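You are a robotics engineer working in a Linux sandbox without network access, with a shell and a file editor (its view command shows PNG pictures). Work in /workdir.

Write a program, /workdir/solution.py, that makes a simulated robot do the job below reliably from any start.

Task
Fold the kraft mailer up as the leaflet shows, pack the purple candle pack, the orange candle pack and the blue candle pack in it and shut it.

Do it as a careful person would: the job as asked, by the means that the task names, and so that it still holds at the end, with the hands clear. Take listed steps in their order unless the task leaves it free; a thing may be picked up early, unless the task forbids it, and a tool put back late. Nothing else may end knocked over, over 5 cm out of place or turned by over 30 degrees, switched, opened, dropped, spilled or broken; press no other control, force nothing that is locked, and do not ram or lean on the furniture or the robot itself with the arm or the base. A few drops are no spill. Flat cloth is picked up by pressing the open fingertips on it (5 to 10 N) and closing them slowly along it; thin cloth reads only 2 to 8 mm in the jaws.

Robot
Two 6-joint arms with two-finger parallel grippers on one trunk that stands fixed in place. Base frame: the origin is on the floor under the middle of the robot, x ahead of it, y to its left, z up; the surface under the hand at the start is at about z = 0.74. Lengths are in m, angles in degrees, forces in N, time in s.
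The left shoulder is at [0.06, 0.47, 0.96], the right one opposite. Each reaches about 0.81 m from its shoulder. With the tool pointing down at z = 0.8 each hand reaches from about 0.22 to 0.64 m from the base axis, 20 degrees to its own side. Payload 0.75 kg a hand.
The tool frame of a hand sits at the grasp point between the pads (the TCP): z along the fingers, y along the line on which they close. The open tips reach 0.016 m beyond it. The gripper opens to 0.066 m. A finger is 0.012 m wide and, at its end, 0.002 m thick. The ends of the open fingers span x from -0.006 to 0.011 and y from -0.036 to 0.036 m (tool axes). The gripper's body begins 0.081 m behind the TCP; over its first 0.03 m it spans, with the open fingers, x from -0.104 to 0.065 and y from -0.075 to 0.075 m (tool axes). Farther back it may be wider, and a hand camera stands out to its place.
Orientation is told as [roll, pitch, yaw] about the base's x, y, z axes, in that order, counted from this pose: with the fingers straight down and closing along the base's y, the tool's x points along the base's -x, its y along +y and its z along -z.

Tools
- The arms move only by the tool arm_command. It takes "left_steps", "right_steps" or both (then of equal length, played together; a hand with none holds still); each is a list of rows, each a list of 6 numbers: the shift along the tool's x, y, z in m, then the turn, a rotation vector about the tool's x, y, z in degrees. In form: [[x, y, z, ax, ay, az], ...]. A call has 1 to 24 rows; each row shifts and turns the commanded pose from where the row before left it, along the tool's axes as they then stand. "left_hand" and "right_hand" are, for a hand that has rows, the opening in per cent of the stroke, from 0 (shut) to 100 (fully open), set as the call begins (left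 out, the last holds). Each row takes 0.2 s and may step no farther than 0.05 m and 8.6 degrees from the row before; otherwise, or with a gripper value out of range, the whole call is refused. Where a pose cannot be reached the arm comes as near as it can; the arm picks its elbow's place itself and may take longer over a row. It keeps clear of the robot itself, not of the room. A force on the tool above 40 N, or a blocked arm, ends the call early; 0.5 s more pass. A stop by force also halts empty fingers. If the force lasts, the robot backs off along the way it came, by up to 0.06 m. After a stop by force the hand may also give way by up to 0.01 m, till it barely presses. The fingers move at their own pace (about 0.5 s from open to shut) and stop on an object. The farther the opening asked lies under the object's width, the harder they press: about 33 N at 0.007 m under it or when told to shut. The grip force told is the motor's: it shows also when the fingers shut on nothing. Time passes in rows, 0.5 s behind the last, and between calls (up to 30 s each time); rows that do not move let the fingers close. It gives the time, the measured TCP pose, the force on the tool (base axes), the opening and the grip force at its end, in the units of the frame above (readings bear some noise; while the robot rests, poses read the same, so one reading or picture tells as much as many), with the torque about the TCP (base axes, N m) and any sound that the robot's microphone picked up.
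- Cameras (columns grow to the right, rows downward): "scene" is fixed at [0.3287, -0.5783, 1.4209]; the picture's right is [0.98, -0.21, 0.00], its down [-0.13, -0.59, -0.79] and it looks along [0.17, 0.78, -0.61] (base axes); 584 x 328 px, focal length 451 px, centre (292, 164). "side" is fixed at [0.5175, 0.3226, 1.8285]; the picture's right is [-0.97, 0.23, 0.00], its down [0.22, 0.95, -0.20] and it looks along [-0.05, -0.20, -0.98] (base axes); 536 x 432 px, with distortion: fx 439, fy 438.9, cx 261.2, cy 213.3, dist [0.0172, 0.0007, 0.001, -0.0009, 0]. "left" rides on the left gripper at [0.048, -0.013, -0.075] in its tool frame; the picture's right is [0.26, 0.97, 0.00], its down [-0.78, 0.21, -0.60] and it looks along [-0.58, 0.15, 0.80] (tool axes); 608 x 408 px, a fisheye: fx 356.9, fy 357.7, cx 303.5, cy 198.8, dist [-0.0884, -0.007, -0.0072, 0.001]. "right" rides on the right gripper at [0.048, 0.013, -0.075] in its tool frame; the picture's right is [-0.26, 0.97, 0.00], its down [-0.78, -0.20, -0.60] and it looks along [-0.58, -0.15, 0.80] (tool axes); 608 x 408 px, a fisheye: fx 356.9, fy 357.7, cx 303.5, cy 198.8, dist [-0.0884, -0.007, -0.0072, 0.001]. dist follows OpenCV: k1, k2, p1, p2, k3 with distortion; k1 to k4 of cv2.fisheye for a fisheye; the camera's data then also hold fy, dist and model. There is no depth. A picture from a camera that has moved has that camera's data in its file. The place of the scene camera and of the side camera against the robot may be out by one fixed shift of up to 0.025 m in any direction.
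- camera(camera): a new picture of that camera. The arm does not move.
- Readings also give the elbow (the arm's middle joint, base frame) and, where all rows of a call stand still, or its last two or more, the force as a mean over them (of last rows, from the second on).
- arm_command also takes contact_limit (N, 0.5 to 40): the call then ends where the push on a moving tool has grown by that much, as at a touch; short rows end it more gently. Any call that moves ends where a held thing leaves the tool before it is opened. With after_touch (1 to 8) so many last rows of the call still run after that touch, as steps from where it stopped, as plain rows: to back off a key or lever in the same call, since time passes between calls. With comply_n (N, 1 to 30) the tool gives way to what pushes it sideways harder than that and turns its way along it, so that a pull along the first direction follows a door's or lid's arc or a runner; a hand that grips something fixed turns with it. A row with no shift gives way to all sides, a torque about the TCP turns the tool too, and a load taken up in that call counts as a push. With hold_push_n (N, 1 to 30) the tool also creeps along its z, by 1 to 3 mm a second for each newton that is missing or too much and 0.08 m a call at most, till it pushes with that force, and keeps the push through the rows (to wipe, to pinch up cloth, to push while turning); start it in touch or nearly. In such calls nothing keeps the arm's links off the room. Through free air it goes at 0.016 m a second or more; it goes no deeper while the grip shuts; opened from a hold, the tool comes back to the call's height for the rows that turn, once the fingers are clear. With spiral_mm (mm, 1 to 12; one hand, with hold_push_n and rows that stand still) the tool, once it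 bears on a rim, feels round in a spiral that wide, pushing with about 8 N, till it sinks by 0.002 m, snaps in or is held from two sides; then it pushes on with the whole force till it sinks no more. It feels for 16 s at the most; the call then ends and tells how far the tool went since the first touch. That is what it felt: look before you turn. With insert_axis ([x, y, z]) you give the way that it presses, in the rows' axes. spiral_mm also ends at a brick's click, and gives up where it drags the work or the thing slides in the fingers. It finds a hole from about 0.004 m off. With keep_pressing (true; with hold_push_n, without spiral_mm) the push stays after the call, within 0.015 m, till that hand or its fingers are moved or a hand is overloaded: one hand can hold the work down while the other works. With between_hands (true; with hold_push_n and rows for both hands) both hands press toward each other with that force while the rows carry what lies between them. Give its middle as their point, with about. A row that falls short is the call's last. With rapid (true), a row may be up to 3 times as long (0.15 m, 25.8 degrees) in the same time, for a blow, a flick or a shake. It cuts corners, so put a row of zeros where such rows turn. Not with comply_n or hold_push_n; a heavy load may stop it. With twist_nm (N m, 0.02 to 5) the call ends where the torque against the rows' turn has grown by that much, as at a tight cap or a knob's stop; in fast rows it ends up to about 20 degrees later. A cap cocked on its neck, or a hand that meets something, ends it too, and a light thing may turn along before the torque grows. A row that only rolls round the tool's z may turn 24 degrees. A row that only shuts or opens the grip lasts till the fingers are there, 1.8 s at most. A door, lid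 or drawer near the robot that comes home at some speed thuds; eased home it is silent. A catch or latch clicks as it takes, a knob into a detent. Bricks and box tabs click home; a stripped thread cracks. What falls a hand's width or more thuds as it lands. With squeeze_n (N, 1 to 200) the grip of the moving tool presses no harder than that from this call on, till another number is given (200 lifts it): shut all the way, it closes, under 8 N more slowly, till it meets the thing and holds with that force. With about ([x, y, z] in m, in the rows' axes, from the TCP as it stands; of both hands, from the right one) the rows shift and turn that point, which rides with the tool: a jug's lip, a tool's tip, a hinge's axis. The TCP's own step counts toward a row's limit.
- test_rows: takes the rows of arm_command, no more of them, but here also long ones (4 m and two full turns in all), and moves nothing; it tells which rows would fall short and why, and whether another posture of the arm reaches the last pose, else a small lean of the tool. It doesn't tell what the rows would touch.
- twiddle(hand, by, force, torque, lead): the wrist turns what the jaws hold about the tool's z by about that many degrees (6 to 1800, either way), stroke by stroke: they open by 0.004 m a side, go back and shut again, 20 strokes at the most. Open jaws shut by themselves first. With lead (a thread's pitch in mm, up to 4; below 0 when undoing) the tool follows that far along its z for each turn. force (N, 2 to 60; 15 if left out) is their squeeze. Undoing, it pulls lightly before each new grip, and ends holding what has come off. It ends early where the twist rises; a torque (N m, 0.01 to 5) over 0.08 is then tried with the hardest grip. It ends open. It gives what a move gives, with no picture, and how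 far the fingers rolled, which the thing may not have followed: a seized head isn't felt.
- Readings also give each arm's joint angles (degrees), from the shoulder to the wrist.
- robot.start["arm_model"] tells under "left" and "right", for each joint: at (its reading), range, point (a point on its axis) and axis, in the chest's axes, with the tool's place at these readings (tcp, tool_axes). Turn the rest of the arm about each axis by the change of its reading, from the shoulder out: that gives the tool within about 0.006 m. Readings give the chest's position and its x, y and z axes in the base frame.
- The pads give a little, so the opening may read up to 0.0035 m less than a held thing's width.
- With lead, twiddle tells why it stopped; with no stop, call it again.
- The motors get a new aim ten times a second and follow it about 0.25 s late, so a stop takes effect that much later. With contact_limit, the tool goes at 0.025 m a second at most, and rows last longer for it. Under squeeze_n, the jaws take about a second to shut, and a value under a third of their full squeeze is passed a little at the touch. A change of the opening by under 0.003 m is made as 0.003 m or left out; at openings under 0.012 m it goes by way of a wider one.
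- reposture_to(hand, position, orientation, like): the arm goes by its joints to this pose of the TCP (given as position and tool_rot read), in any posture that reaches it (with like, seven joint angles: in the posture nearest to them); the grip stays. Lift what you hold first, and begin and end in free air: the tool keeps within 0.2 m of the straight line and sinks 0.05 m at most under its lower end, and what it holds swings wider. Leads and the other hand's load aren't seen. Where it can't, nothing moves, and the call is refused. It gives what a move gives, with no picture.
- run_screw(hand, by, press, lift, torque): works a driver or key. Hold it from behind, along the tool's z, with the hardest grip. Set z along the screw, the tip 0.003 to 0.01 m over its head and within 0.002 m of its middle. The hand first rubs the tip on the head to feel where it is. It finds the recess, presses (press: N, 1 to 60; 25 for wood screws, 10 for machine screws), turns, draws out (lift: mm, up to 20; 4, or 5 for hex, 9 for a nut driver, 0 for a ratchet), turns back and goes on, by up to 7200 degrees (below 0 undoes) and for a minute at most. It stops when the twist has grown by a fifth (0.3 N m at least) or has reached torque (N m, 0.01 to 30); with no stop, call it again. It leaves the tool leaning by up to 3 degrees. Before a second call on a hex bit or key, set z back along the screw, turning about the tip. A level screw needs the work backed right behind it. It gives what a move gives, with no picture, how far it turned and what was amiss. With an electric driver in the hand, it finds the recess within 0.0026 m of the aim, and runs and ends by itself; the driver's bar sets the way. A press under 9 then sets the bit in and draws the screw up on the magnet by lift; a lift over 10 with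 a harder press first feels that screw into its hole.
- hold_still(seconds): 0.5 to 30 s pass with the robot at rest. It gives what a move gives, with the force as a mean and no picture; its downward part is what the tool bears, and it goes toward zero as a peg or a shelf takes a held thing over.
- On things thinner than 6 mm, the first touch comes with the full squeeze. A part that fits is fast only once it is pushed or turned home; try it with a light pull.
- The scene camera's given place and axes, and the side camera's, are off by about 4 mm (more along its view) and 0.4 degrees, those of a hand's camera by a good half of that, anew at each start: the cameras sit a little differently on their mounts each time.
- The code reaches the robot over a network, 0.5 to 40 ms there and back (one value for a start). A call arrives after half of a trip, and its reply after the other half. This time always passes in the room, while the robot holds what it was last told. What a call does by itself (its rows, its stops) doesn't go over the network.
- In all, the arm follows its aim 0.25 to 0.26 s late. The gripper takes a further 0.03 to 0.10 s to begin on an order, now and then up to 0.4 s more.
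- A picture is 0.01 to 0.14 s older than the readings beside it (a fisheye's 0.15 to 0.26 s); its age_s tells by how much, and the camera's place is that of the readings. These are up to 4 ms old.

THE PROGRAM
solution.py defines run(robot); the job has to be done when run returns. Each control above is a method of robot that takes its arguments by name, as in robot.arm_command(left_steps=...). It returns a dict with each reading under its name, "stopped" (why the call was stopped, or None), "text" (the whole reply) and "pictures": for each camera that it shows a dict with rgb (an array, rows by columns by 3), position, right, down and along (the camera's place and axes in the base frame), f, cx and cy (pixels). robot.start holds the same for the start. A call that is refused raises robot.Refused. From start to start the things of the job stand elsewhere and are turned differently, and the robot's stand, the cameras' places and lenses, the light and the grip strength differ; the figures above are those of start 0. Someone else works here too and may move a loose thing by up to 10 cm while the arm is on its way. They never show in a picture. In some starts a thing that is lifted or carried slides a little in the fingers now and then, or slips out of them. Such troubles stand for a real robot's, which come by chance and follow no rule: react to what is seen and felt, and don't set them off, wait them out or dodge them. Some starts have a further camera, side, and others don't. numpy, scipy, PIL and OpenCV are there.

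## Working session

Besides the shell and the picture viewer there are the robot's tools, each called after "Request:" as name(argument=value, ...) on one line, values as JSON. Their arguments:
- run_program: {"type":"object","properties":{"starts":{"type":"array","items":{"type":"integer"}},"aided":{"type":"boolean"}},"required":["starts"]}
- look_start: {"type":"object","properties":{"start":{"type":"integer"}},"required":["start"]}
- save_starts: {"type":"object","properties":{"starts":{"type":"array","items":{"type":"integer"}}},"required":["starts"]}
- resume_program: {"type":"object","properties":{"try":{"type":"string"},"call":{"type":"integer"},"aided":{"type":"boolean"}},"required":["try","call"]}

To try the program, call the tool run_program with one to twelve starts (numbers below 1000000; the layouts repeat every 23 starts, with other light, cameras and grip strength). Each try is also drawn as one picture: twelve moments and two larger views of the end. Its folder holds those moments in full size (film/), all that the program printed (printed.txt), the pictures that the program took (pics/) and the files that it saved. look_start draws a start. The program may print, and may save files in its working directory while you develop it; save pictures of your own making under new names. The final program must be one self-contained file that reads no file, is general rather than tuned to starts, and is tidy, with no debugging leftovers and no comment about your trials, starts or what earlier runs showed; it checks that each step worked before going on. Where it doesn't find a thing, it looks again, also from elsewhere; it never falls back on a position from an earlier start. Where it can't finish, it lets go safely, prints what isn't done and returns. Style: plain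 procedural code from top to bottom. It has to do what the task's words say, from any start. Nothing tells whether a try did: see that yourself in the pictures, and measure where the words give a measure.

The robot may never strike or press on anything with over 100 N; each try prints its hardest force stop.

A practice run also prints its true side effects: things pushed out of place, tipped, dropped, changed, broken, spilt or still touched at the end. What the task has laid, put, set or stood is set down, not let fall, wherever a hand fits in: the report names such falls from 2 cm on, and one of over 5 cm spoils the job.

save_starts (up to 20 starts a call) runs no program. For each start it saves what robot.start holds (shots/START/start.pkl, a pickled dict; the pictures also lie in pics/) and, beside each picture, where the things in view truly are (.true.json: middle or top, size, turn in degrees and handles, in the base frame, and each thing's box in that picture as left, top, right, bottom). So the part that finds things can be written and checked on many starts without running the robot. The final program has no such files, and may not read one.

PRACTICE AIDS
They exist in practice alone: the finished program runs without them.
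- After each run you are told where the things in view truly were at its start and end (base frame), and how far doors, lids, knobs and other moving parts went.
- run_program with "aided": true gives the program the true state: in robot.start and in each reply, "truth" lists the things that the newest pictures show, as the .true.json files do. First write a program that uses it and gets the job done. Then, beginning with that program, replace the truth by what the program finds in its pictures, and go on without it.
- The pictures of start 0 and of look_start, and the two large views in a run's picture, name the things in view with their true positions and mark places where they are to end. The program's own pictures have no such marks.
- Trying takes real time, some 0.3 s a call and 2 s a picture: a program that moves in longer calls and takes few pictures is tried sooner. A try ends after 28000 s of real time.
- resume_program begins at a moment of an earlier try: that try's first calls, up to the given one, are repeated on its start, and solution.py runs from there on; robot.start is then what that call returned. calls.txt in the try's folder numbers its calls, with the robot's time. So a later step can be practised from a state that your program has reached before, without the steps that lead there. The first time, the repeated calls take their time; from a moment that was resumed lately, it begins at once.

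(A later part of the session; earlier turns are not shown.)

```bash
cd /workdir; cat src/a_geom.py src/b_motion.py
```

```text
"""Folds a kraft mailer, packs three candle packs in it and shuts it.

Lengths are in mm and angles in degrees unless a name says otherwise.  A pose is a 4 x 4 matrix.
A hand's pose is that of the point between its fingertips, with the tool's axes.
"""
from itertools import groupby, product
from types import SimpleNamespace

import cv2
import numpy as np
from scipy import ndimage
from scipy.optimize import least_squares
from scipy.spatial import cKDTree
from scipy.spatial.transform import Rotation

TABLE = 740.0
HANDS = ("left", "right")
X, Y, Z = np.eye(3)
FAR = np.array([[5000.0, 0, 0]])


class Trouble(Exception):
    """A step cannot be done, or did not work."""


# ---------------------------------------------------------------- geometry

def sin(angle):
    return np.sin(np.radians(angle))


def cos(angle):
    return np.cos(np.radians(angle))


def unit(vector):
    vector = np.asarray(vector, float)
    return vector / np.linalg.norm(vector, axis=-1, keepdims=True)


def wrap(angle):
    return (angle + 180) % 360 - 180


def frame(place=(0, 0, 0), axes=np.eye(3)):
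    pose = np.eye(4)
    pose[:3, :3] = axes
    pose[:3, 3] = place
    return pose


def shift(x=0, y=0, z=0):
    return frame((x, y, z))


def spin(axis, angle):
    """Matrix of a turn about a unit axis."""
    k = np.array([[0, -axis[2], axis[1]], [axis[2], 0, -axis[0]], [-axis[1], axis[0], 0]])
    return np.eye(3) + sin(angle) * k + (1 - cos(angle)) * k @ k


def turn(axis, angle, through=(0, 0, 0)):
    axes = spin(axis, angle)
    return frame(through - axes @ through, axes)


def invert(pose):
    return frame(-pose[:3, :3].T @ pose[:3, 3], pose[:3, :3].T)


def apply(pose, points):
    return np.asarray(points, float) @ pose[:3, :3].T + pose[:3, 3]


def on_table(x, y, yaw):
    return frame((x, y, TABLE), spin(Z, yaw))


def yaw_of(pose):
    return np.degrees(np.arctan2(pose[1, 0], pose[0, 0]))


def rotation_between(a, b):
    return Rotation.from_matrix(a[:3, :3].T @ b[:3, :3]).as_rotvec(degrees=True)


def blend(a, b, share):
    axes = a[:3, :3] @ Rotation.from_rotvec(share * rotation_between(a, b), degrees=True).as_matrix()
    return frame(a[:3, 3] + share * (b[:3, 3] - a[:3, 3]), axes)


def steps_between(a, b, length, angle):
    return max(np.linalg.norm(b[:3, 3] - a[:3, 3]) / length, np.linalg.norm(rotation_between(a, b)) / angle)


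def aim(tip, along, across):
    """A hand's pose: fingertips at tip, pointing along, closing as nearly as can be across."""
    along = unit(along)
    across = unit(across - along * np.dot(across, along))
    return frame(tip, np.column_stack([np.cross(across, along), across, along]))


def leaning(tilt, toward):
    """The direction of fingers whose hand leans by tilt toward the given azimuth."""
    return np.array([-sin(tilt) * cos(toward), -sin(tilt) * sin(toward), -cos(tilt)])


# ---------------------------------------------------------------- the arms

SHOULDER = {"left": np.array([60.0, 470, 960]), "right": np.array([60.0, -470, 960])}
JOINT_SIGN = {"left": np.array([-1, 1, 1, -1, 1, -1]), "right": np.ones(6)}
JOINT_RANGE = np.array([[-175, 175], [-104, 70], [18, 178], [-175, 175], [-105, 126], [-175, 175]])
UPPER_ARM = np.array([59.5, 0, 300])
FOREARM = 300.0
TIP = np.array([2.0, 0, 18])  # from the tool's grasp point
HAND_LENGTH = np.array([0, 0, 200.0]) + TIP
DOWN = np.diag([-1.0, 1, -1])
OPEN = 66.0


def arm_links(hand, q):
    """The hand's pose, and a point on and the direction of each joint's axis."""
    r1 = spin(Z, q[0])
    r2 = r1 @ spin(Y, q[1])
    r3 = r2 @ spin(Y, q[2])
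    r4 = r3 @ spin(Z, q[3])
    r5 = r4 @ spin(Y, q[4])
    r6 = r5 @ spin(Z, q[5])
    elbow = SHOULDER[hand] + r2 @ UPPER_ARM
    wrist = elbow + FOREARM * r3[:, 2]
    points = np.array([SHOULDER[hand], SHOULDER[hand], elbow, wrist, wrist, wrist])
    axes = np.array([r1[:, 2], r2[:, 1], r3[:, 1], r4[:, 2], r5[:, 1], r6[:, 2]])
    return frame(wrist + r6 @ HAND_LENGTH, r6), points, axes


def forward(hand, q):
    return arm_links(hand, q)[0]


def postures(hand, pose):
    """The two sets of joint angles, one for each way to bend the wrist, that give a pose."""
    wrist = apply(pose, -HAND_LENGTH) - SHOULDER[hand]
    upper = np.linalg.norm(UPPER_ARM)
    kink = np.arctan2(UPPER_ARM[0], UPPER_ARM[2])
    c = (wrist @ wrist - upper ** 2 - FOREARM ** 2) / (2 * upper * FOREARM)
    if abs(c) > 1:
        return []
    bend = np.arccos(c)
    pitch = np.arctan2(np.hypot(*wrist[:2]), wrist[2]) - np.arctan2(FOREARM * np.sin(bend), upper + FOREARM * c)
    arm = np.degrees([np.arctan2(wrist[1], wrist[0]), pitch - kink, bend + kink])
    w = (spin(Z, arm[0]) @ spin(Y, arm[1] + arm[2])).T @ pose[:3, :3]
    return [np.r_[arm, np.degrees([np.arctan2(s * w[1, 2], s * w[0, 2]), s * np.arccos(np.clip(w[2, 2], -1, 1)),
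                                   np.arctan2(s * w[2, 1], -s * w[2, 0])])] for s in (1, -1)]


def nearest_posture(hand, pose, near):
    found = [near + wrap(q - near) for q in postures(hand, pose)]
    return min(found, key=lambda q: np.abs(q - near).sum()) if found else None


def joint_room(q):
    """How far a posture is from the joints' stops and from a straight wrist."""
    return min((q - JOINT_RANGE[:, 0]).min(), (JOINT_RANGE[:, 1] - q).min(), 2 * (abs(q[4]) - 5))


def hand_blocks():
    """The hand as boxes (lowest corner, highest corner), and the finger that each moves with."""
    blocks = [((-24, -76, -120), (18, 76, -90), 0), ((-37, -45, -153), (23, 45, -118), 0),
              ((-108, -23, -158), (-57, 23, -106), 0), ((-62, -25, -158), (-22, 25, -122), 0),
              ((15, -28, -118), (64, 28, -88), 0), ((-27, -35, -243), (23, 35, -153), 0)]
    for finger in (1, -1):
        for back in range(10, 100, 10):
            flare = min(68, back - 3)
            near, far = sorted([finger * 0.09 * (back - 10), finger * (2 + 0.37 * flare)])
            blocks.append(((-5 - 0.42 * flare, near, -back), (5 + 0.28 * flare, far, 10 - back), finger))
    return [np.array(column, float) for column in zip(*blocks)]


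BLOCK_LOW, BLOCK_HIGH, BLOCK_FINGER = hand_blocks()
CORNERS = np.array([[i, j, k] for i in (0, 1) for j in (0, 1) for k in (0, 1)])


def blocks_at(gap, skip):
    """The hand's boxes at an opening, without the last skip mm of the fingers."""
    keep = BLOCK_HIGH[:, 2] <= -skip
    offset = np.outer(BLOCK_FINGER * gap / 2, Y)
    return (BLOCK_LOW + offset)[keep], (BLOCK_HIGH + offset)[keep]


def hand_clearance(pose, gap, points, skip=0):
    """The least distance from the hand to some points; below 0 where they are inside it."""
    low, high = blocks_at(gap, skip)
    local = apply(invert(pose), points)[:, None]
    outside = np.maximum(low - local, local - high)
    return (np.linalg.norm(np.maximum(outside, 0), axis=2) + np.minimum(outside.max(2), 0)).min()


def hand_corners(pose, gap, skip=0):
    low, high = blocks_at(gap, skip)
    return apply(pose, (low[:, None] + CORNERS * (high - low)[:, None]).reshape(-1, 3))


def arm_points(hand, q, gap):
    """Points on the hand and the forearm."""
    pose, joints, axes = arm_links(hand, q)
    ring = [side * 33 * axes[4] + up * 24 * np.cross(axes[3], axes[4]) for side in (-1, 1) for up in (-1, 1)]
    forearm = [joints[3] - back * axes[3] + offset for back in range(0, 300, 25) for offset in ring]
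    return np.vstack([hand_corners(pose, gap), forearm])


# ---------------------------------------------------------------- the mailer
# Its frame has the origin on the table under the middle of the base, x to the right and y toward the lid.
# A panel's own frame is that of the flat blank with z = 0 in the middle of the card.

CARD = 3.0
WALL_HINGE, LID_HINGE, TUCK_HINGE = 54.0, 118.7, 225.0
EAR_HINGE, WING_HINGE = 99.8, 92.0
OUTER_HINGE, TOP_HINGE, INNER_HINGE, INNER_EDGE = 103.3, 168.3, 175.3, 239.3
SIDES = {"left": -1, "right": 1}
ENDS = {"front": -1, "back": 1}


def mirrored(half):
    return half + [(-x, y) for x, y in reversed(half)]


def mailer_panels():
    """Each panel's parent, a point on its hinge, the way that it points from there, and its outline."""
    panels = {
        "base": (None, None, None, mirrored([(OUTER_HINGE, -54), (OUTER_HINGE, 54)])),
        "front": ("base", -WALL_HINGE * Y, -Y, mirrored([(3, -108.5), (9, -113), (12, -119), (99, -119), (99, -54)])),
        "back": ("base", WALL_HINGE * Y, Y, mirrored([(99, 54), (99, LID_HINGE)])),
        "lid": ("back", LID_HINGE * Y, Y, mirrored([(WING_HINGE, LID_HINGE), (WING_HINGE, TUCK_HINGE)])),
        "tuck": ("lid", TUCK_HINGE * Y, Y, mirrored([(88, TUCK_HINGE), (88, 266), (84.5, 277), (77, 283), (70, 284.5)])),
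    }
    ear = [(EAR_HINGE, 57.3), (145.5, 57.3), (149, 61), (149, 101.5), (127, 115.7), (EAR_HINGE, 117.7)]
    wing = [(92, 121), (110, 126.5), (125, 138), (137, 151), (149, 168), (149, 199.5), (92, 220.5)]
    for side, s in SIDES.items():
        for end, e in ENDS.items():
            panels[f"{side} {end} ear"] = (end, s * EAR_HINGE * X, s * X, [(s * x, e * y) for x, y in ear])
        panels[f"{side} wing"] = ("lid", s * WING_HINGE * X, s * X, [(s * x, y) for x, y in wing])
        for name, parent, near, far, wide, narrow in (
                ("outer", "base", OUTER_HINGE, TOP_HINGE, 55.3, 55.3),
                ("top", f"{side} outer", TOP_HINGE, INNER_HINGE, 53, 52),
                ("inner", f"{side} top", INNER_HINGE, INNER_EDGE, 51.6, 48)):
            outline = [(s * near, -wide), (s * far, -narrow), (s * far, narrow), (s * near, wide)]
            panels[f"{side} {name}"] = (parent, s * near * X, s * X, outline)
    return panels


PANELS = mailer_panels()


def panel_frame(name, folds):
    """A panel's pose in the mailer's frame, given the angle of each fold that is not flat."""
    parent, hinge, outward, _ = PANELS[name]
    if parent is None:
        return shift(z=CARD / 2)
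    return panel_frame(parent, folds) @ turn(np.cross(outward, Z), folds.get(name, 0), hinge)


def panel_samples(name, spacing=6.0):
    outline = np.array(PANELS[name][3], np.float32)
    xs, ys = (np.arange(low + 2, high, spacing) for low, high in zip(outline.min(0), outline.max(0)))
    points = [(x, y) for x in xs for y in ys if cv2.pointPolygonTest(outline, (float(x), float(y)), False) > 0]
    for a, b in zip(outline, np.roll(outline, -1, 0)):
        points += list(np.linspace(a, b, int(np.linalg.norm(b - a) / spacing) + 1, endpoint=False))
    return np.column_stack([points, np.zeros(len(points))])


SAMPLES = {name: panel_samples(name) for name in PANELS}


def mailer_points(folds, without=()):
    return np.vstack([FAR] + [apply(panel_frame(name, folds), SAMPLES[name]) for name in PANELS if name not in without])


# ---------------------------------------------------------------- moving the arms
# The joints are soft, rub, and are read with an offset.  Each command therefore leads the wanted
# angles by what friction, weight and the wanted push take up.

STIFFNESS = np.array([110, 230, 230, 50, 100, 13.0])  # N m per radian
HALF_TURN = turn(Z, 180)
FULL_SQUEEZE = 200

job = SimpleNamespace()
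arms = {hand: SimpleNamespace() for hand in HANDS}


def begin(robot):
    job.robot, job.reading = robot, robot.start
    job.box, job.folds, job.obstacles, job.pinned = None, dict.fromkeys(PANELS, 0.0), [], False
    for hand, arm in arms.items():
        arm.offset, arm.push, arm.load = np.zeros(6), np.zeros(3), None
        restart(hand)


def restart(hand):
    """Takes the place where the hand is for the place where it was told to be."""
    arm = arms[hand]
    arm.told, arm.goal, arm.lead = pose_read(hand), joints(hand), np.zeros(6)


def pose_read(hand):
    axes = Rotation.from_euler("xyz", job.reading[hand + "_tool_rot"], degrees=True).as_matrix() @ DOWN
    return frame(1000 * np.array(job.reading[hand + "_position"]), axes) @ frame(TIP)


def joints(hand):
    """The true joint angles."""
    read = np.array(job.reading[hand + "_joint angles"])[[0, 1, 3, 4, 5, 6]] * JOINT_SIGN[hand]
    if abs(read[4]) > 10:
        read = nearest_posture(hand, pose_read(hand), read)
    return read + arms[hand].offset


def pose_of(hand):
    return forward(hand, joints(hand))


def goal_of(hand):
    return forward(hand, arms[hand].goal)


def gap_of(hand):
    return 1000 * job.reading[hand + "_finger_gap"]


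def friction_band(hand, q):
    """The leads at which each joint begins to move backward and forward."""
    pose, points, axes = arm_links(hand, q)
    masses = [(0.8, 0.3 * points[1] + 0.7 * points[2], 2), (0.7, (points[2] + points[3]) / 2, 4),
              (0.3, points[3] + 40 * pose[:3, 2], 5), (0.6, points[3] + 110 * pose[:3, 2] - 15 * pose[:3, 0], 6)]
    load = np.zeros(6)
    for mass, place, borne_by in masses:
        load[:borne_by] += -9.81e-3 * mass * (np.cross(place - points, Z) * axes).sum(1)[:borne_by]
    middle = np.array([0, -0.53, 0.40, -0.05, 0.06, 0]) + np.array([0, -0.119, -0.225, -0.66, -0.51, 0.86]) * load
    width = np.array([0.23, -0.06, 0.25, 0.05, 0.03, 0.34]) + np.array([0, 0.097, 0.036, 0.35, 0.21, -1]) * abs(load)
    return middle - np.maximum(width, 0), middle + np.maximum(width, 0)


def command_for(hand, q):
    """The pose to ask for so that the joints come to q."""
    arm = arms[hand]
    arm.lead = np.clip(arm.lead + 4 * (q - arm.goal), *friction_band(hand, q))
    arm.goal = q
    pose, points, axes = arm_links(hand, q)
    torque = np.cross(axes, pose[:3, 3] - points) @ arm.push / 1000
    return forward(hand, q - arm.offset + arm.lead + np.degrees(torque / STIFFNESS))


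def rows_between(a, b, count):
    a, b = a @ frame(-TIP), b @ frame(-TIP)
    turning = list(rotation_between(a, b) / count)
    return [[float(value) for value in list(blend(a, b, i / count)[:3, :3].T @ (b[:3, 3] - a[:3, 3]) / count / 1000) + turning]
            for i in range(count)]


def call(**arguments):
    """Plays rows.  Tells whether they ran to their end, which they don't when something leaves the fingers."""
    job.reading = job.robot.arm_command(**arguments)
    stopped = job.reading["stopped"]
    if stopped and "left the tool" not in stopped:
        for hand in HANDS:
            arms[hand].push = np.zeros(3)
            restart(hand)
        raise Trouble("the arm was stopped: " + stopped)
    return not stopped


def reposture(hand, q):
    """Goes to a posture by the joints.  After it the pose that the robot was told is known exactly."""
    arm = arms[hand]
    arm.told = command_for(hand, q)
    tool = arm.told @ frame(-TIP)
    like = np.insert((q - arm.offset) * JOINT_SIGN[hand], 2, 0)
    job.reading = job.robot.reposture_to(
        hand=hand, position=(tool[:3, 3] / 1000).tolist(), like=like.tolist(),
        orientation=Rotation.from_matrix(tool[:3, :3] @ DOWN).as_euler("xyz", degrees=True).tolist())


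def opening(hand, gap, squeeze):
    return {} if gap is None else {hand + "_hand": float(np.clip(100 * gap / OPEN, 0, 100)), "squeeze_n": squeeze}


def drive(hand, path, gap=None, squeeze=FULL_SQUEEZE, pushes=None):
    """Plays a list of postures, with an opening and a push (N) for each posture."""
    arm = arms[hand]
    pushes = [arm.push] * len(path) if pushes is None else pushes
    rows = []
    for q, arm.push in zip(path, pushes):
        asked = command_for(hand, q)
        rows += rows_between(arm.told, asked, int(steps_between(arm.told, asked, 46, 8.4)) + 1)
        arm.told = asked
    for first in range(0, len(rows), 24):
        if not call(**{hand + "_steps": rows[first:first + 24]}, **opening(hand, gap, squeeze)):
            reached = int(np.argmin(np.abs(np.array(path) - joints(hand)).max(1)))
            reposture(hand, path[reached])
            if reached + 1 < len(path):
                drive(hand, path[reached + 1:], gap, squeeze, pushes[reached + 1:])
            return


def grip(hand, gap, squeeze=FULL_SQUEEZE):
    """Sets the opening and tells the one that the fingers have reached."""
    call(**{hand + "_steps": [[0] * 6] * 4}, **opening(hand, gap, squeeze))
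    return gap_of(hand)


def wait(seconds):
    job.reading = job.robot.hold_still(seconds=seconds)


def trace(hand, q, poses, pace=25.0):
    """Joint angles that lead from q along straight lines through the poses; None where the arm can't."""
    path = []
    for target in poses:
        start, share = forward(hand, q), 0.0
        stride = 1 / max(1, np.ceil(steps_between(start, target, pace, min(8, pace / 3.5))))
        while share < 1 - 1e-6:
            for part in (1, 0.5, 0.25, 0.1):
                ahead = min(1, share + part * stride)
                found = nearest_posture(hand, blend(start, target, ahead), q)
                if found is None:
                    return None
                if np.abs(found - q).max() < 14:
                    break
            q, share = found, ahead
            path.append(q)
    return path


def move(hand, poses, pace=25.0, gap=None, squeeze=FULL_SQUEEZE, pushes=None):
    """Straight moves through poses, by pace mm in each fifth of a second, pushing with a force (N) at each."""
    path, forces = [arms[hand].goal], [arms[hand].push]
    for i, pose in enumerate(poses):
        part = trace(hand, path[-1], [pose], pace)
        if part is None or min(joint_room(q) for q in part) < -3:
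            raise Trouble(f"the {hand} arm cannot follow a move")
        path += part
        forces += list(np.linspace(forces[-1], np.zeros(3) if pushes is None else pushes[i], len(part) + 1)[1:])
    drive(hand, path[1:], gap, squeeze, forces[1:])


def press(hand, force):
    """Presses down with a force (N) from where the hand is."""
    arm = arms[hand]
    wanted = 0.8 * force
    for _ in range(3):
        pushes = np.linspace(arm.push, (*arm.push[:2], -wanted), 2 + int(abs(wanted + arm.push[2]) / 4))[1:]
        drive(hand, [arm.goal] * len(pushes), pushes=pushes)
        missing = force - job.reading[hand + "_contact_force"][2]
        if abs(missing) < 0.12 * force:
            return
        wanted = np.clip(wanted + 0.8 * missing, 0.3 * force, 2 * force)


def settle(hand, within=0.8):
    """Takes out what friction has left between the hand and its goal."""
    arm = arms[hand]
    for _ in range(3):
        miss = arm.goal - joints(hand)
        if np.linalg.norm(goal_of(hand)[:3, 3] - pose_of(hand)[:3, 3]) < within:
            return
        low, high = friction_band(hand, arm.goal)
        edge = 0.1 * (high - low)
        moved = np.where(miss > 0, np.maximum(arm.lead + miss, high - edge), np.minimum(arm.lead + miss, low + edge))
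        arm.lead = np.where(np.abs(miss) < 0.05, arm.lead, moved)
        asked = forward(hand, arm.goal - arm.offset + arm.lead)
        rows, arm.told = rows_between(arm.told, asked, 2), asked
        call(**{hand + "_steps": rows})


# ---------------------------------------------------------------- finding a way

def other(hand):
    return HANDS[hand == "left"]


def room_around(hand, q, gap, points):
    """The least distance of the hand and forearm from the table, the robot's stand, the other arm and the points."""
    pose = forward(hand, q)
    own = arm_points(hand, q, gap)
    if arms[hand].load is not None:
        own = np.vstack([own, apply(pose, arms[hand].load)])
    partner = other(hand)
    theirs = arm_points(partner, arms[partner].goal, gap_of(partner))
    near = np.vstack([points.data, theirs])
    near = near[np.linalg.norm(near - apply(pose, (0, 0, -100)), axis=1) < 190]
    return min(own[:, 2].min() - TABLE, np.maximum(own[:, 0] - 195, own[:, 2] - 835).min(),
               points.query(own)[0].min(), cKDTree(theirs).query(own)[0].min() - 15,
               hand_clearance(pose, gap, near) if len(near) else 100)


def surroundings():
    points = [FAR] + job.obstacles
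    if job.box is not None:
        points.append(apply(job.box, mailer_points(job.folds)))
    return cKDTree(np.vstack(points))


def joint_line(hand, a, b):
    count = max(1, int(np.ceil(np.abs(b - a).max() / 8)), int(np.ceil(steps_between(forward(hand, a), forward(hand, b), 36, 8))))
    return list(np.linspace(a, b, count + 1)[1:])


def way_points(hand, q):
    """Postures from which to leave or reach q: itself, then ever farther up and back."""
    pose = forward(hand, q)
    home = unit((SHOULDER[hand] - pose[:3, 3]) * (1, 1, 0))
    found = [q]
    for distance in (50, 100, 160, 230):
        for direction in (Z, -pose[:3, 2], unit(Z + home)):
            higher = nearest_posture(hand, frame(distance * direction) @ pose, q)
            if higher is not None and joint_room(higher) > 0 and np.abs(higher - q).max() < 100:
                found.append(higher)
    return found


def find_way(hand, target, gap):
    """Postures by which the arm gets to the target without touching anything."""
    start, points = arms[hand].goal, surroundings()
    ends = [room_around(hand, q, gap, points) for q in (start, target)]

    def free(a, b, wanted):
        line = joint_line(hand, a, b)
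        return all(room_around(hand, line[i], gap, points) > wanted for i in np.argsort(np.abs(np.linspace(-1, 1, len(line)))))

    for margin in (25, 12, 5):
        outs = [q for q in way_points(hand, start) if q is start or free(start, q, min(margin, ends[0] - 2))]
        ins = [q for q in way_points(hand, target) if q is target or free(target, q, min(margin, ends[1] - 2))]
        pairs = [(a, b) for a in outs for b in ins]
        pairs.sort(key=lambda pair: np.abs(np.diff([start, *pair, target], axis=0))[:, :3].sum())
        for a, b in pairs:
            if free(a, b, min([margin] + [room - 2 for room, q, end in zip(ends, (a, b), (start, target)) if q is end])):
                return [q for q in (a, b) if q is not start and q is not target] + [target]
    raise Trouble(f"the {hand} arm finds no free way")


def travel(hand, target, gap):
    """Takes the hand through free air to a posture."""
    arm = arms[hand]
    arm.push = np.zeros(3)
    way = find_way(hand, target, max(gap, gap_of(hand)))
    gap = gap if arm.load is None else None
    path = [arm.goal]
    for q in way:
        if path[-1][4] * q[4] > 0:
            path += joint_line(hand, path[-1], q)
        else:
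            drive(hand, path, gap)
            reposture(hand, q)
            path = [q]
    drive(hand, path, gap)
    reposture(hand, target)


def best_posture(hand, poses, flips=(False, True)):
    """For a row of poses: the room that the joints have, the first posture, and the hand's half turn if any."""
    best = (-np.inf, -np.inf, None, None)
    theirs = cKDTree(arm_points(other(hand), arms[other(hand)].goal, gap_of(other(hand))))
    for flip in flips:
        roll = HALF_TURN if flip else np.eye(4)
        for q in postures(hand, poses[0] @ roll):
            path = trace(hand, q, [pose @ roll for pose in poses], 40)
            if path is None:
                continue
            room = min(joint_room(p) for p in path)
            for p in path[::2]:
                points = arm_points(hand, p, 0)
                room = min(room, np.maximum(points[:, 0] - 195, points[:, 2] - 835).min(), theirs.query(points)[0].min() - 20,
                           hand_clearance(forward(hand, p), 0, theirs.data) - 5,
                           hand_corners(forward(hand, p), 0, 60)[:, 2].min() - TABLE)
            score = min(room, 12) - np.abs(q - arms[hand].goal).max() / 40
            if room > 0 and score > best[0]:
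                best = (score, room, q, roll)
    return best[1:]


def reach(hand, poses, gap, flips=(False, True)):
    """Brings the hand to the first pose, such that it can go on through the others.  Returns its half turn."""
    room, q, roll = best_posture(hand, poses, flips)
    if q is None:
        raise Trouble(f"the {hand} arm cannot reach")
    travel(hand, q, gap)
    return roll
```

```bash
cd /workdir; cat src/d_fold.py
```

```text
# ---------------------------------------------------------------- working on the card
# The left hand works while the right one pins the mailer down.  A piece of work is a list of stages in the
# mailer's frame.  Once the mailer is turned round, that frame is mirrored, so the side worked on is always "left".

FLAT = dict.fromkeys(PANELS, 0.0)
EAR, WING = "left front ear", "left wing"
FRONT_PLACE, WING_PLACE, BACK_PLACE = on_table(412, 238, -107), on_table(350, 235, -104), on_table(400, 240, -94)
ROLL = ("left outer", "left top", "left inner")


def in_room(pose, box=None):
    pose = (job.box if box is None else box) @ pose
    return pose @ np.diag([1, np.sign(np.linalg.det(pose)), 1, 1])


def stage(pose, gap=0, push=(0, 0, 0), folds=None, touch=()):
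    """A hand's pose, its opening and push (N), the folds at that time, and the panels that its tips may touch."""
    return SimpleNamespace(pose=pose, gap=gap, push=np.array(push, float), folds={**job.folds, **(folds or {})}, touch=touch)


def clearance(at):
    """How far the hand stays from the table and the card at a stage."""
    room = min(hand_clearance(at.pose, at.gap, mailer_points(at.folds, at.touch)), hand_corners(at.pose, at.gap, 40)[:, 2].min() + 4)
    for name in at.touch:
        room = min(room, hand_clearance(at.pose, at.gap, apply(panel_frame(name, at.folds), SAMPLES[name]), 30) + 6)
    return room


def choose(hand, options, plan, least=-5):
    """Takes the option whose stages leave the hand and the arm most room, and goes to its first stage."""
    best, chosen = least, None
    for option in options:
        stages = plan(*option)
        room = 8
        for at in stages:
            room = room if room <= best else min(room, clearance(at))
        if room > best:
            play_room, q, _ = best_posture(hand, [in_room(at.pose) for at in stages], (False,))
            note_option(option, room, play_room)
            if q is not None and min(room, play_room) > best:
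                best, chosen = min(room, play_room), (stages, q)
    if chosen is None:
        raise Trouble(f"the {hand} hand finds no room to work")
    travel(hand, chosen[1], chosen[0][0].gap)
    return chosen[0]


def play(hand, stages, pace=15.0, squeeze=FULL_SQUEEZE):
    for gap, group in groupby(stages, lambda at: at.gap):
        group = list(group)
        move(hand, [in_room(at.pose) for at in group], pace, gap, squeeze, [job.box[:3, :3] @ at.push for at in group])


def fingertip(place, tilt, toward, roll, normal=None):
    """Shut fingers that lean by tilt toward an azimuth.  At roll 0 they close in the plane in which they lean,
    at 270 the camera is on top.  With a normal, they touch a face at place."""
    pose = aim(place, leaning(tilt, toward), spin(Z, toward) @ (-cos(tilt), 0, sin(tilt))) @ turn(Z, roll)
    if normal is not None:
        pose[:3, 3] += normal * (np.abs(normal @ pose[:3, :2]) @ (5, 2))
    return pose


def backed(pose, distance):
    return pose @ shift(z=-distance)


def withdraw(hand, distance=50, up=0):
    raised = shift(z=up) @ goal_of(hand)
    move(hand, [raised, backed(raised, distance)])


def rest_of(bend):
    """Where a fold springs back to after it was held at an angle."""
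    return 0.63 * (bend - 10)


def unpin():
    if job.pinned:
        job.pinned = False
        withdraw("right", 60, 12)


def pin(x, y, force=27):
    """Presses the mailer on the table with the right fingertips."""
    unpin()
    lying = [name for name in PANELS if panel_frame(name, job.folds)[2, 2] > 0.98]

    def plan(tilt, toward):
        way = job.box[:3, :3].T @ (cos(toward), sin(toward), 0)
        spot = fingertip((x, y, CARD), tilt, np.degrees(np.arctan2(way[1], way[0])), 270, Z)
        return [stage(pose, touch=lying) for pose in (backed(shift(z=12) @ spot, 40), shift(z=12) @ spot, shift(z=-1) @ spot)]

    stages = choose("right", product((44, 36, 51, 58), (-113, -100, -126, -87)), plan)
    job.pinned = True
    play("right", stages[1:], 12)
    press("right", force)
    say("pin", "right")


def drag_blank(by, askew):
    """Slides the flat blank under the fingertips.  It follows about half of the way, and turns if pulled off its middle."""
    middle, aside = apply(job.box, (0, 58, CARD - 1)), np.cross(Z, unit(by))
    for lever, ahead, share in ((140, -0.25, 1), (110, -0.25, 1), (110, 0, 0.8), (80, -0.3, 0.7), (40, 0.2, 0.5), (0, -0.25, 0.5)):
        start = aim(middle + lever * np.clip(askew / 12, -1, 1) * aside + ahead * by, -Z, aside)
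        end = frame(share * by) @ start
        if best_posture("left", [shift(z=30) @ start, start, end])[0] > 0 and np.linalg.norm(end[:2, 3] - SHOULDER["left"][:2]) < 570:
            break
    roll = reach("left", [shift(z=30) @ start, start, end], 30)
    move("left", [start @ roll], 10)
    press("left", 12)
    move("left", [end @ roll], 35, pushes=[arms["left"].push])
    withdraw("left", 50, 12)


def raise_edge(hinge_x, edge_x, y, push=11, top=62):
    """Lifts a flap off the table: one open fingertip pushes on its edge and carries it round its fold."""
    hinge, gap = np.array([hinge_x, y, 0.0]), 28

    def ray(angle):
        return np.array([-cos(angle), 0, sin(angle)])

    def at(radius, angle, z=0, force=(0, 0, 0), turned=None):
        tilt = 14 - 0.7 * (angle if turned is None else turned)
        along, up = np.array([sin(tilt), 0, -cos(tilt)]), np.array([cos(tilt), 0, sin(tilt)])
        return stage(aim(hinge + radius * ray(angle) + z * Z + up * gap / 2, along, up) @ roll, gap, force)

    def fingertip_at():
        return min((apply(invert(job.box) @ pose_of("left"), side * gap / 2 * Y) - hinge for side in (1, -1)), key=lambda tip: tip[0])

    radius, roll = hinge_x - edge_x, np.eye(4)
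    outline = [at(radius + 8, 0, 35), at(radius + 8, 0), at(radius, top / 2), at(radius, top), at(radius + 20, 20, 40)]
    roll = reach("left", [in_room(step.pose) for step in outline], gap)
    play("left", [at(radius + 8, 0, 8)], 12)
    settle("left")
    play("left", [at(radius + 8, 0, -1)], 5)
    press("left", 6)
    down = arms["left"].push[2]
    play("left", [at(radius + r, 0, -1, ((push - 1.2 * down) * share, 0, down))
                  for r, share in zip(np.linspace(6, -4, 6), (0.4, 0.6, 0.8, 1, 1, 1))]
         + [at(radius - 4, 0, -1, (push - 1.2 * down * share, 0, down * share)) for share in (0.75, 0.5, 0.25, 0)])
    say("in", "left")
    radius = -fingertip_at()[0] - 1
    play("left", [at(radius, angle, 0, -push * ray(angle)) for angle in [0, 1, 2, 4, 7, 10, *np.linspace(14, top, 9)]])
    say("arc", "left")
    lag = np.clip(top - np.degrees(np.arctan2(fingertip_at()[2], -fingertip_at()[0])), 0, 16)
    play("left", [at(radius, top + part * lag, 0, -push * ray(top), top) for part in (0.5, 1)])
    say("arc", "left")
    wait(2)
    play("left", [at(radius + r, top * part, 0, -push * share * ray(top * part))
                  for r, part, share in ((0, 0.85, 1), (0, 0.7, 0.8), (0, 0.55, 0.6), (2, 0.5, 0.3), (8, 0.45, 0), (14, 0.45, 0))]
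         + [at(radius + 20, 20, 40)])


# where the fingers pinch a raised flap, in the flap's own frame
PINCHES = {WING: aim((-132, 172, 0), (sin(78), -cos(78), 0), Z), EAR: aim((-131, -87, 0), (sin(68), cos(68), 0), Z)}


def pinch_pose(flap, wall, angle, box=None):
    return in_room(panel_frame(flap, {"back" if flap == WING else "front": wall, flap: angle}) @ PINCHES[flap], box)


def way_to_pinch(flap, angle):
    """The poses by which the fingers slide onto a flap that stands at an angle, and lift it further."""
    entry = pinch_pose(flap, 0, angle + 3)
    entry = turn(job.box[:3, 1], 39 - angle, entry[:3, 3]) @ entry
    return [backed(entry, 32), entry, pinch_pose(flap, 0, 52)]


def take_flap(flap, later):
    """Pinches a raised flap.  Returns the hand's half turn, which suits the later poses too."""
    way = way_to_pinch(flap, job.folds[flap])
    roll = reach("left", way + later, 24)
    move("left", [way[1] @ roll], 12)
    if grip("left", 0) < 0.8:
        grip("left", 24)
        withdraw("left")
        raise Trouble(f"the fingers missed the {flap}")
    move("left", [way[2] @ roll], 20)
    return roll


def front_swing():
    steps = ((0, 52), (25, 52), (52, 45), (75, 30), (95, 15), (52, 27))
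    return [pinch_pose(EAR, wall, ear, FRONT_PLACE) for wall, ear in steps] + [pinch_pose(EAR, *steps[-1], WING_PLACE)]


def swing_front_wall():
    """Takes the blank to its place by the raised ear, swings the front wall up, and takes the blank on."""
    swing = front_swing()
    roll = take_flap(EAR, swing)
    move("left", [swing[0] @ roll], 20)
    job.box = FRONT_PLACE
    pin(140, 0)
    move("left", [pose @ roll for pose in swing[1:5]], 15)
    wait(5)
    snap("side", "swung", False)
    move("left", [pose @ roll for pose in (swing[3], swing[5])], 15)
    job.folds.update({"front": 52, EAR: 27})
    unpin()
    move("left", [swing[6] @ roll], 20)
    job.box = WING_PLACE
    grip("left", 24)
    withdraw("left", 45)


def swing_back_wall(place):
    """Takes the blank to a place by its raised wing and swings the back wall over, with the lid in line."""
    swing = [pinch_pose(WING, wall, wing, place)
             for wall, wing in ((0, 50), (15, 50), (30, 45), (50, 35), (70, 20), (95, 8), (112, 0), (128, 0), (142, 0))]
    roll = take_flap(WING, swing)
    move("left", [swing[0] @ roll], 20)
    job.box = place
    pin(168, 0)
    move("left", [pose @ roll for pose in swing[1:]], 20)
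    wait(6)
    snap("side", "swung", False)
    move("left", [pinch_pose(WING, wall, 0, place) @ roll for wall in (128, 112, 95, 80)], 20)
    grip("left", 30)
    withdraw("left")
    job.folds.update({"back": 77, WING: 10})


def wall_face(end, angle, x, height):
    """A place on the outer face of the front or back wall, and the face's normal."""
    pose = panel_frame(end, {end: angle})
    return apply(pose, (x, ENDS[end] * (WALL_HINGE + height), -CARD / 2)), -pose[:3, 2]


def crease_wall(end, x, options, force=19, bend=146):
    """Pushes a wall far over and holds it down, so that it springs back to upright."""
    e, now = ENDS[end], job.folds[end]

    def plan(first_tilt, last_tilt, toward, roll):
        def at(angle, strain, away=0):
            place, normal = wall_face(end, angle, x, 55)
            push = -0.11 * strain * normal - e * Y * np.interp(angle, (50, 80), (4, 0)) * (not away) - Z * strain / 25
            if angle < 65 and end == "front":
                place, normal = wall_face(end, angle, x, 65)[0] + (0, 5, -9), -Y
            pose = fingertip(place + e * away * Y, np.interp(angle, (now, bend), (first_tilt, last_tilt)), toward, roll, normal)
            return stage(pose, 0, push, {end: now if away else angle}, () if away else (end,))

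        near = at(now, 0, 14)
        down = [at(angle, angle - max(now, rest_of(angle))) for angle in np.linspace(now, bend, 16)]
        up = [at(angle, max(0, angle - 88)) for angle in np.linspace(bend, 84, 9)]
        return [stage(backed(near.pose, 40)), near] + down + up + [stage(at(84, 0, 14).pose, folds={end: 84})]

    stages = choose("left", options, plan)
    play("left", stages[1:18], 10)
    press("left", force)
    say("creased", "left")
    wait(9)
    snap("side", "held", False)
    play("left", stages[17:], 10)
    withdraw("left", 60)
    job.folds.update({end: 88, f"left {end} ear": -12, f"right {end} ear": -10})


def fold_ear(end, bend=138):
    """Sweeps an ear into the mailer from behind and holds it there, so that it springs back to square."""
    name, e = f"left {end} ear", ENDS[end]
    now = job.folds[name]

    def plan(tilt, toward, roll):
        def at(angle, strain=0):
            face = panel_frame(name, {**job.folds, name: angle})
            pose = fingertip(apply(face, (-EAR_HINGE - 37, e * (WALL_HINGE + 16), -CARD / 2)), tilt, toward, roll, -face[:3, 2])
            return stage(pose, 0, 0.045 * strain * face[:3, 2], {name: max(angle, now)}, (name,))

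        near = shift(0, 20 * e, 0) @ at(now - 10).pose
        inward = [at(angle, max(0, angle - max(now, rest_of(angle)))) for angle in np.linspace(now - 10, bend, 15)]
        outward = [at(angle, max(0, angle - rest_of(bend))) for angle in np.linspace(bend, rest_of(bend) - 14, 7)]
        return [stage(backed(near, 45)), stage(backed(near, 20)), stage(near)] + inward + outward

    stages = choose("left", product((52, 46), (200, 190, 180), (270, 262)), plan)
    play("left", stages[1:18])
    say("ear", "left")
    wait(7)
    snap("left", "held", False)
    play("left", stages[18:])
    withdraw("left")
    job.folds.update({name: 82, end: job.folds[end] - 10})


def right_wall(end, to=99):
    """Pushes a wall that has sagged outward back to upright."""
    e, now = ENDS[end], job.folds[end]

    def plan(tilt, toward, roll):
        def at(angle, push=0):
            place, normal = wall_face(end, angle, -80, 48)
            return stage(fingertip(place, tilt, 180 - e * toward, roll, normal), 0, -push * normal, {end: max(angle, now)}, (end,))

        return [stage(backed(at(now - 14).pose, 45)), at(now - 14), at(to, 2), at(now - 10)]

    stages = choose("left", product((52, 58), (34, 44, 24), (270, 90)), plan)
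    play("left", stages[1:2])
    play("left", stages[2:3], 5)
    say("nudge", "left")
    snap("side", "nudged", False)
    play("left", stages[3:], 8)
    withdraw("left")
    job.folds[end] = 88


def side_pose(tip, tilt, gap, finger, lean):
    """The hand over the side, tilted outward and leaning away from the lid, with its inner (1) or outer (-1) tip at a place."""
    along, up = np.array([sin(tilt), 0, -cos(tilt)]), np.array([cos(tilt), 0, sin(tilt)])
    pose = aim(np.array(tip) - finger * up * gap / 2 - 26 * Y, along, -up)
    return turn(X, lean + tilt / 11, pose[:3, 3]) @ pose


def roll_side():
    """Gets under the raised side, rolls it over the ears, straddles it and squeezes it shut."""
    def plan(lean, roll):
        def under(x, z):
            return stage(side_pose((x, 0, z), 48, 0, 1, lean) @ turn(Z, roll), touch=ROLL)

        def carry(outer, top, inner, r, tilt, gap):
            face = panel_frame("left inner", dict(zip(ROLL, (outer, top, inner))))
            return stage(side_pose(apply(face, (-INNER_HINGE - r, 0, -CARD)), tilt, gap, 1, lean) @ turn(Z, roll), gap, touch=ROLL)

        def straddle(tilt, gap, z):
            return stage(side_pose((-OUTER_HINGE - CARD / 2, 0, z), tilt, gap, -1, lean) @ turn(Z, roll), gap, touch=ROLL)

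        stages = [under(-252, 31), under(-252, 4), under(-228, 4)]
        stages += [carry(*step) for step in ((10, 4, 8, 52, 48, 0), (22, 9, 11, 51, 48, 0), (35, 13, 14, 50, 48, 0),
                                             (47, 18, 18, 48, 48, 22), (60, 24, 22, 45, 48, 44), (70, 29, 27, 42, 48, 62),
                                             (80, 36, 34, 40, 47, 62), (86, 43, 41, 38, 46, 62))]
        stages += [straddle(*step) for step in ((45, 60, 27), (32, 45, 29), (16, 45, 30), (0, 45, 30), (0, 30, 30), (0, 16, 30))]
        for at in stages:
            at.folds.update({"left inner": 0, "left top": 0, "left outer": -60, "left front ear": 0, "left back ear": 0})
            at.touch = (*ROLL, "left front ear", "left back ear")
        return stages

    stages = choose("left", product((12, 18, 6), (0, 180)), plan, -60)
    play("left", stages[1:2], 10)
    settle("left")
    play("left", stages[2:3], 8)
    play("left", stages[3:11], 12)
    snap("left", "carried", False)
    play("left", stages[11:], 12)
    snap("left", "straddled", False)
    mark("straddled")
    grip("left", 0)
    wait(1)
    say("shut", "left")
    snap("left", "shut", False)
    grip("left", 0, 8)
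    held = pose_of("left")
    reposture("left", joints("left"))
    move("left", [shift(z=-10) @ held], 3, pushes=[-10 * Z])
    say("dragged", "left")
    snap("left", "dragged", False)
    move("left", [shift(z=-8) @ held], 3)
    grip("left", 30)
    withdraw("left", 70)
    job.folds.update(dict.fromkeys(ROLL, 90))
```

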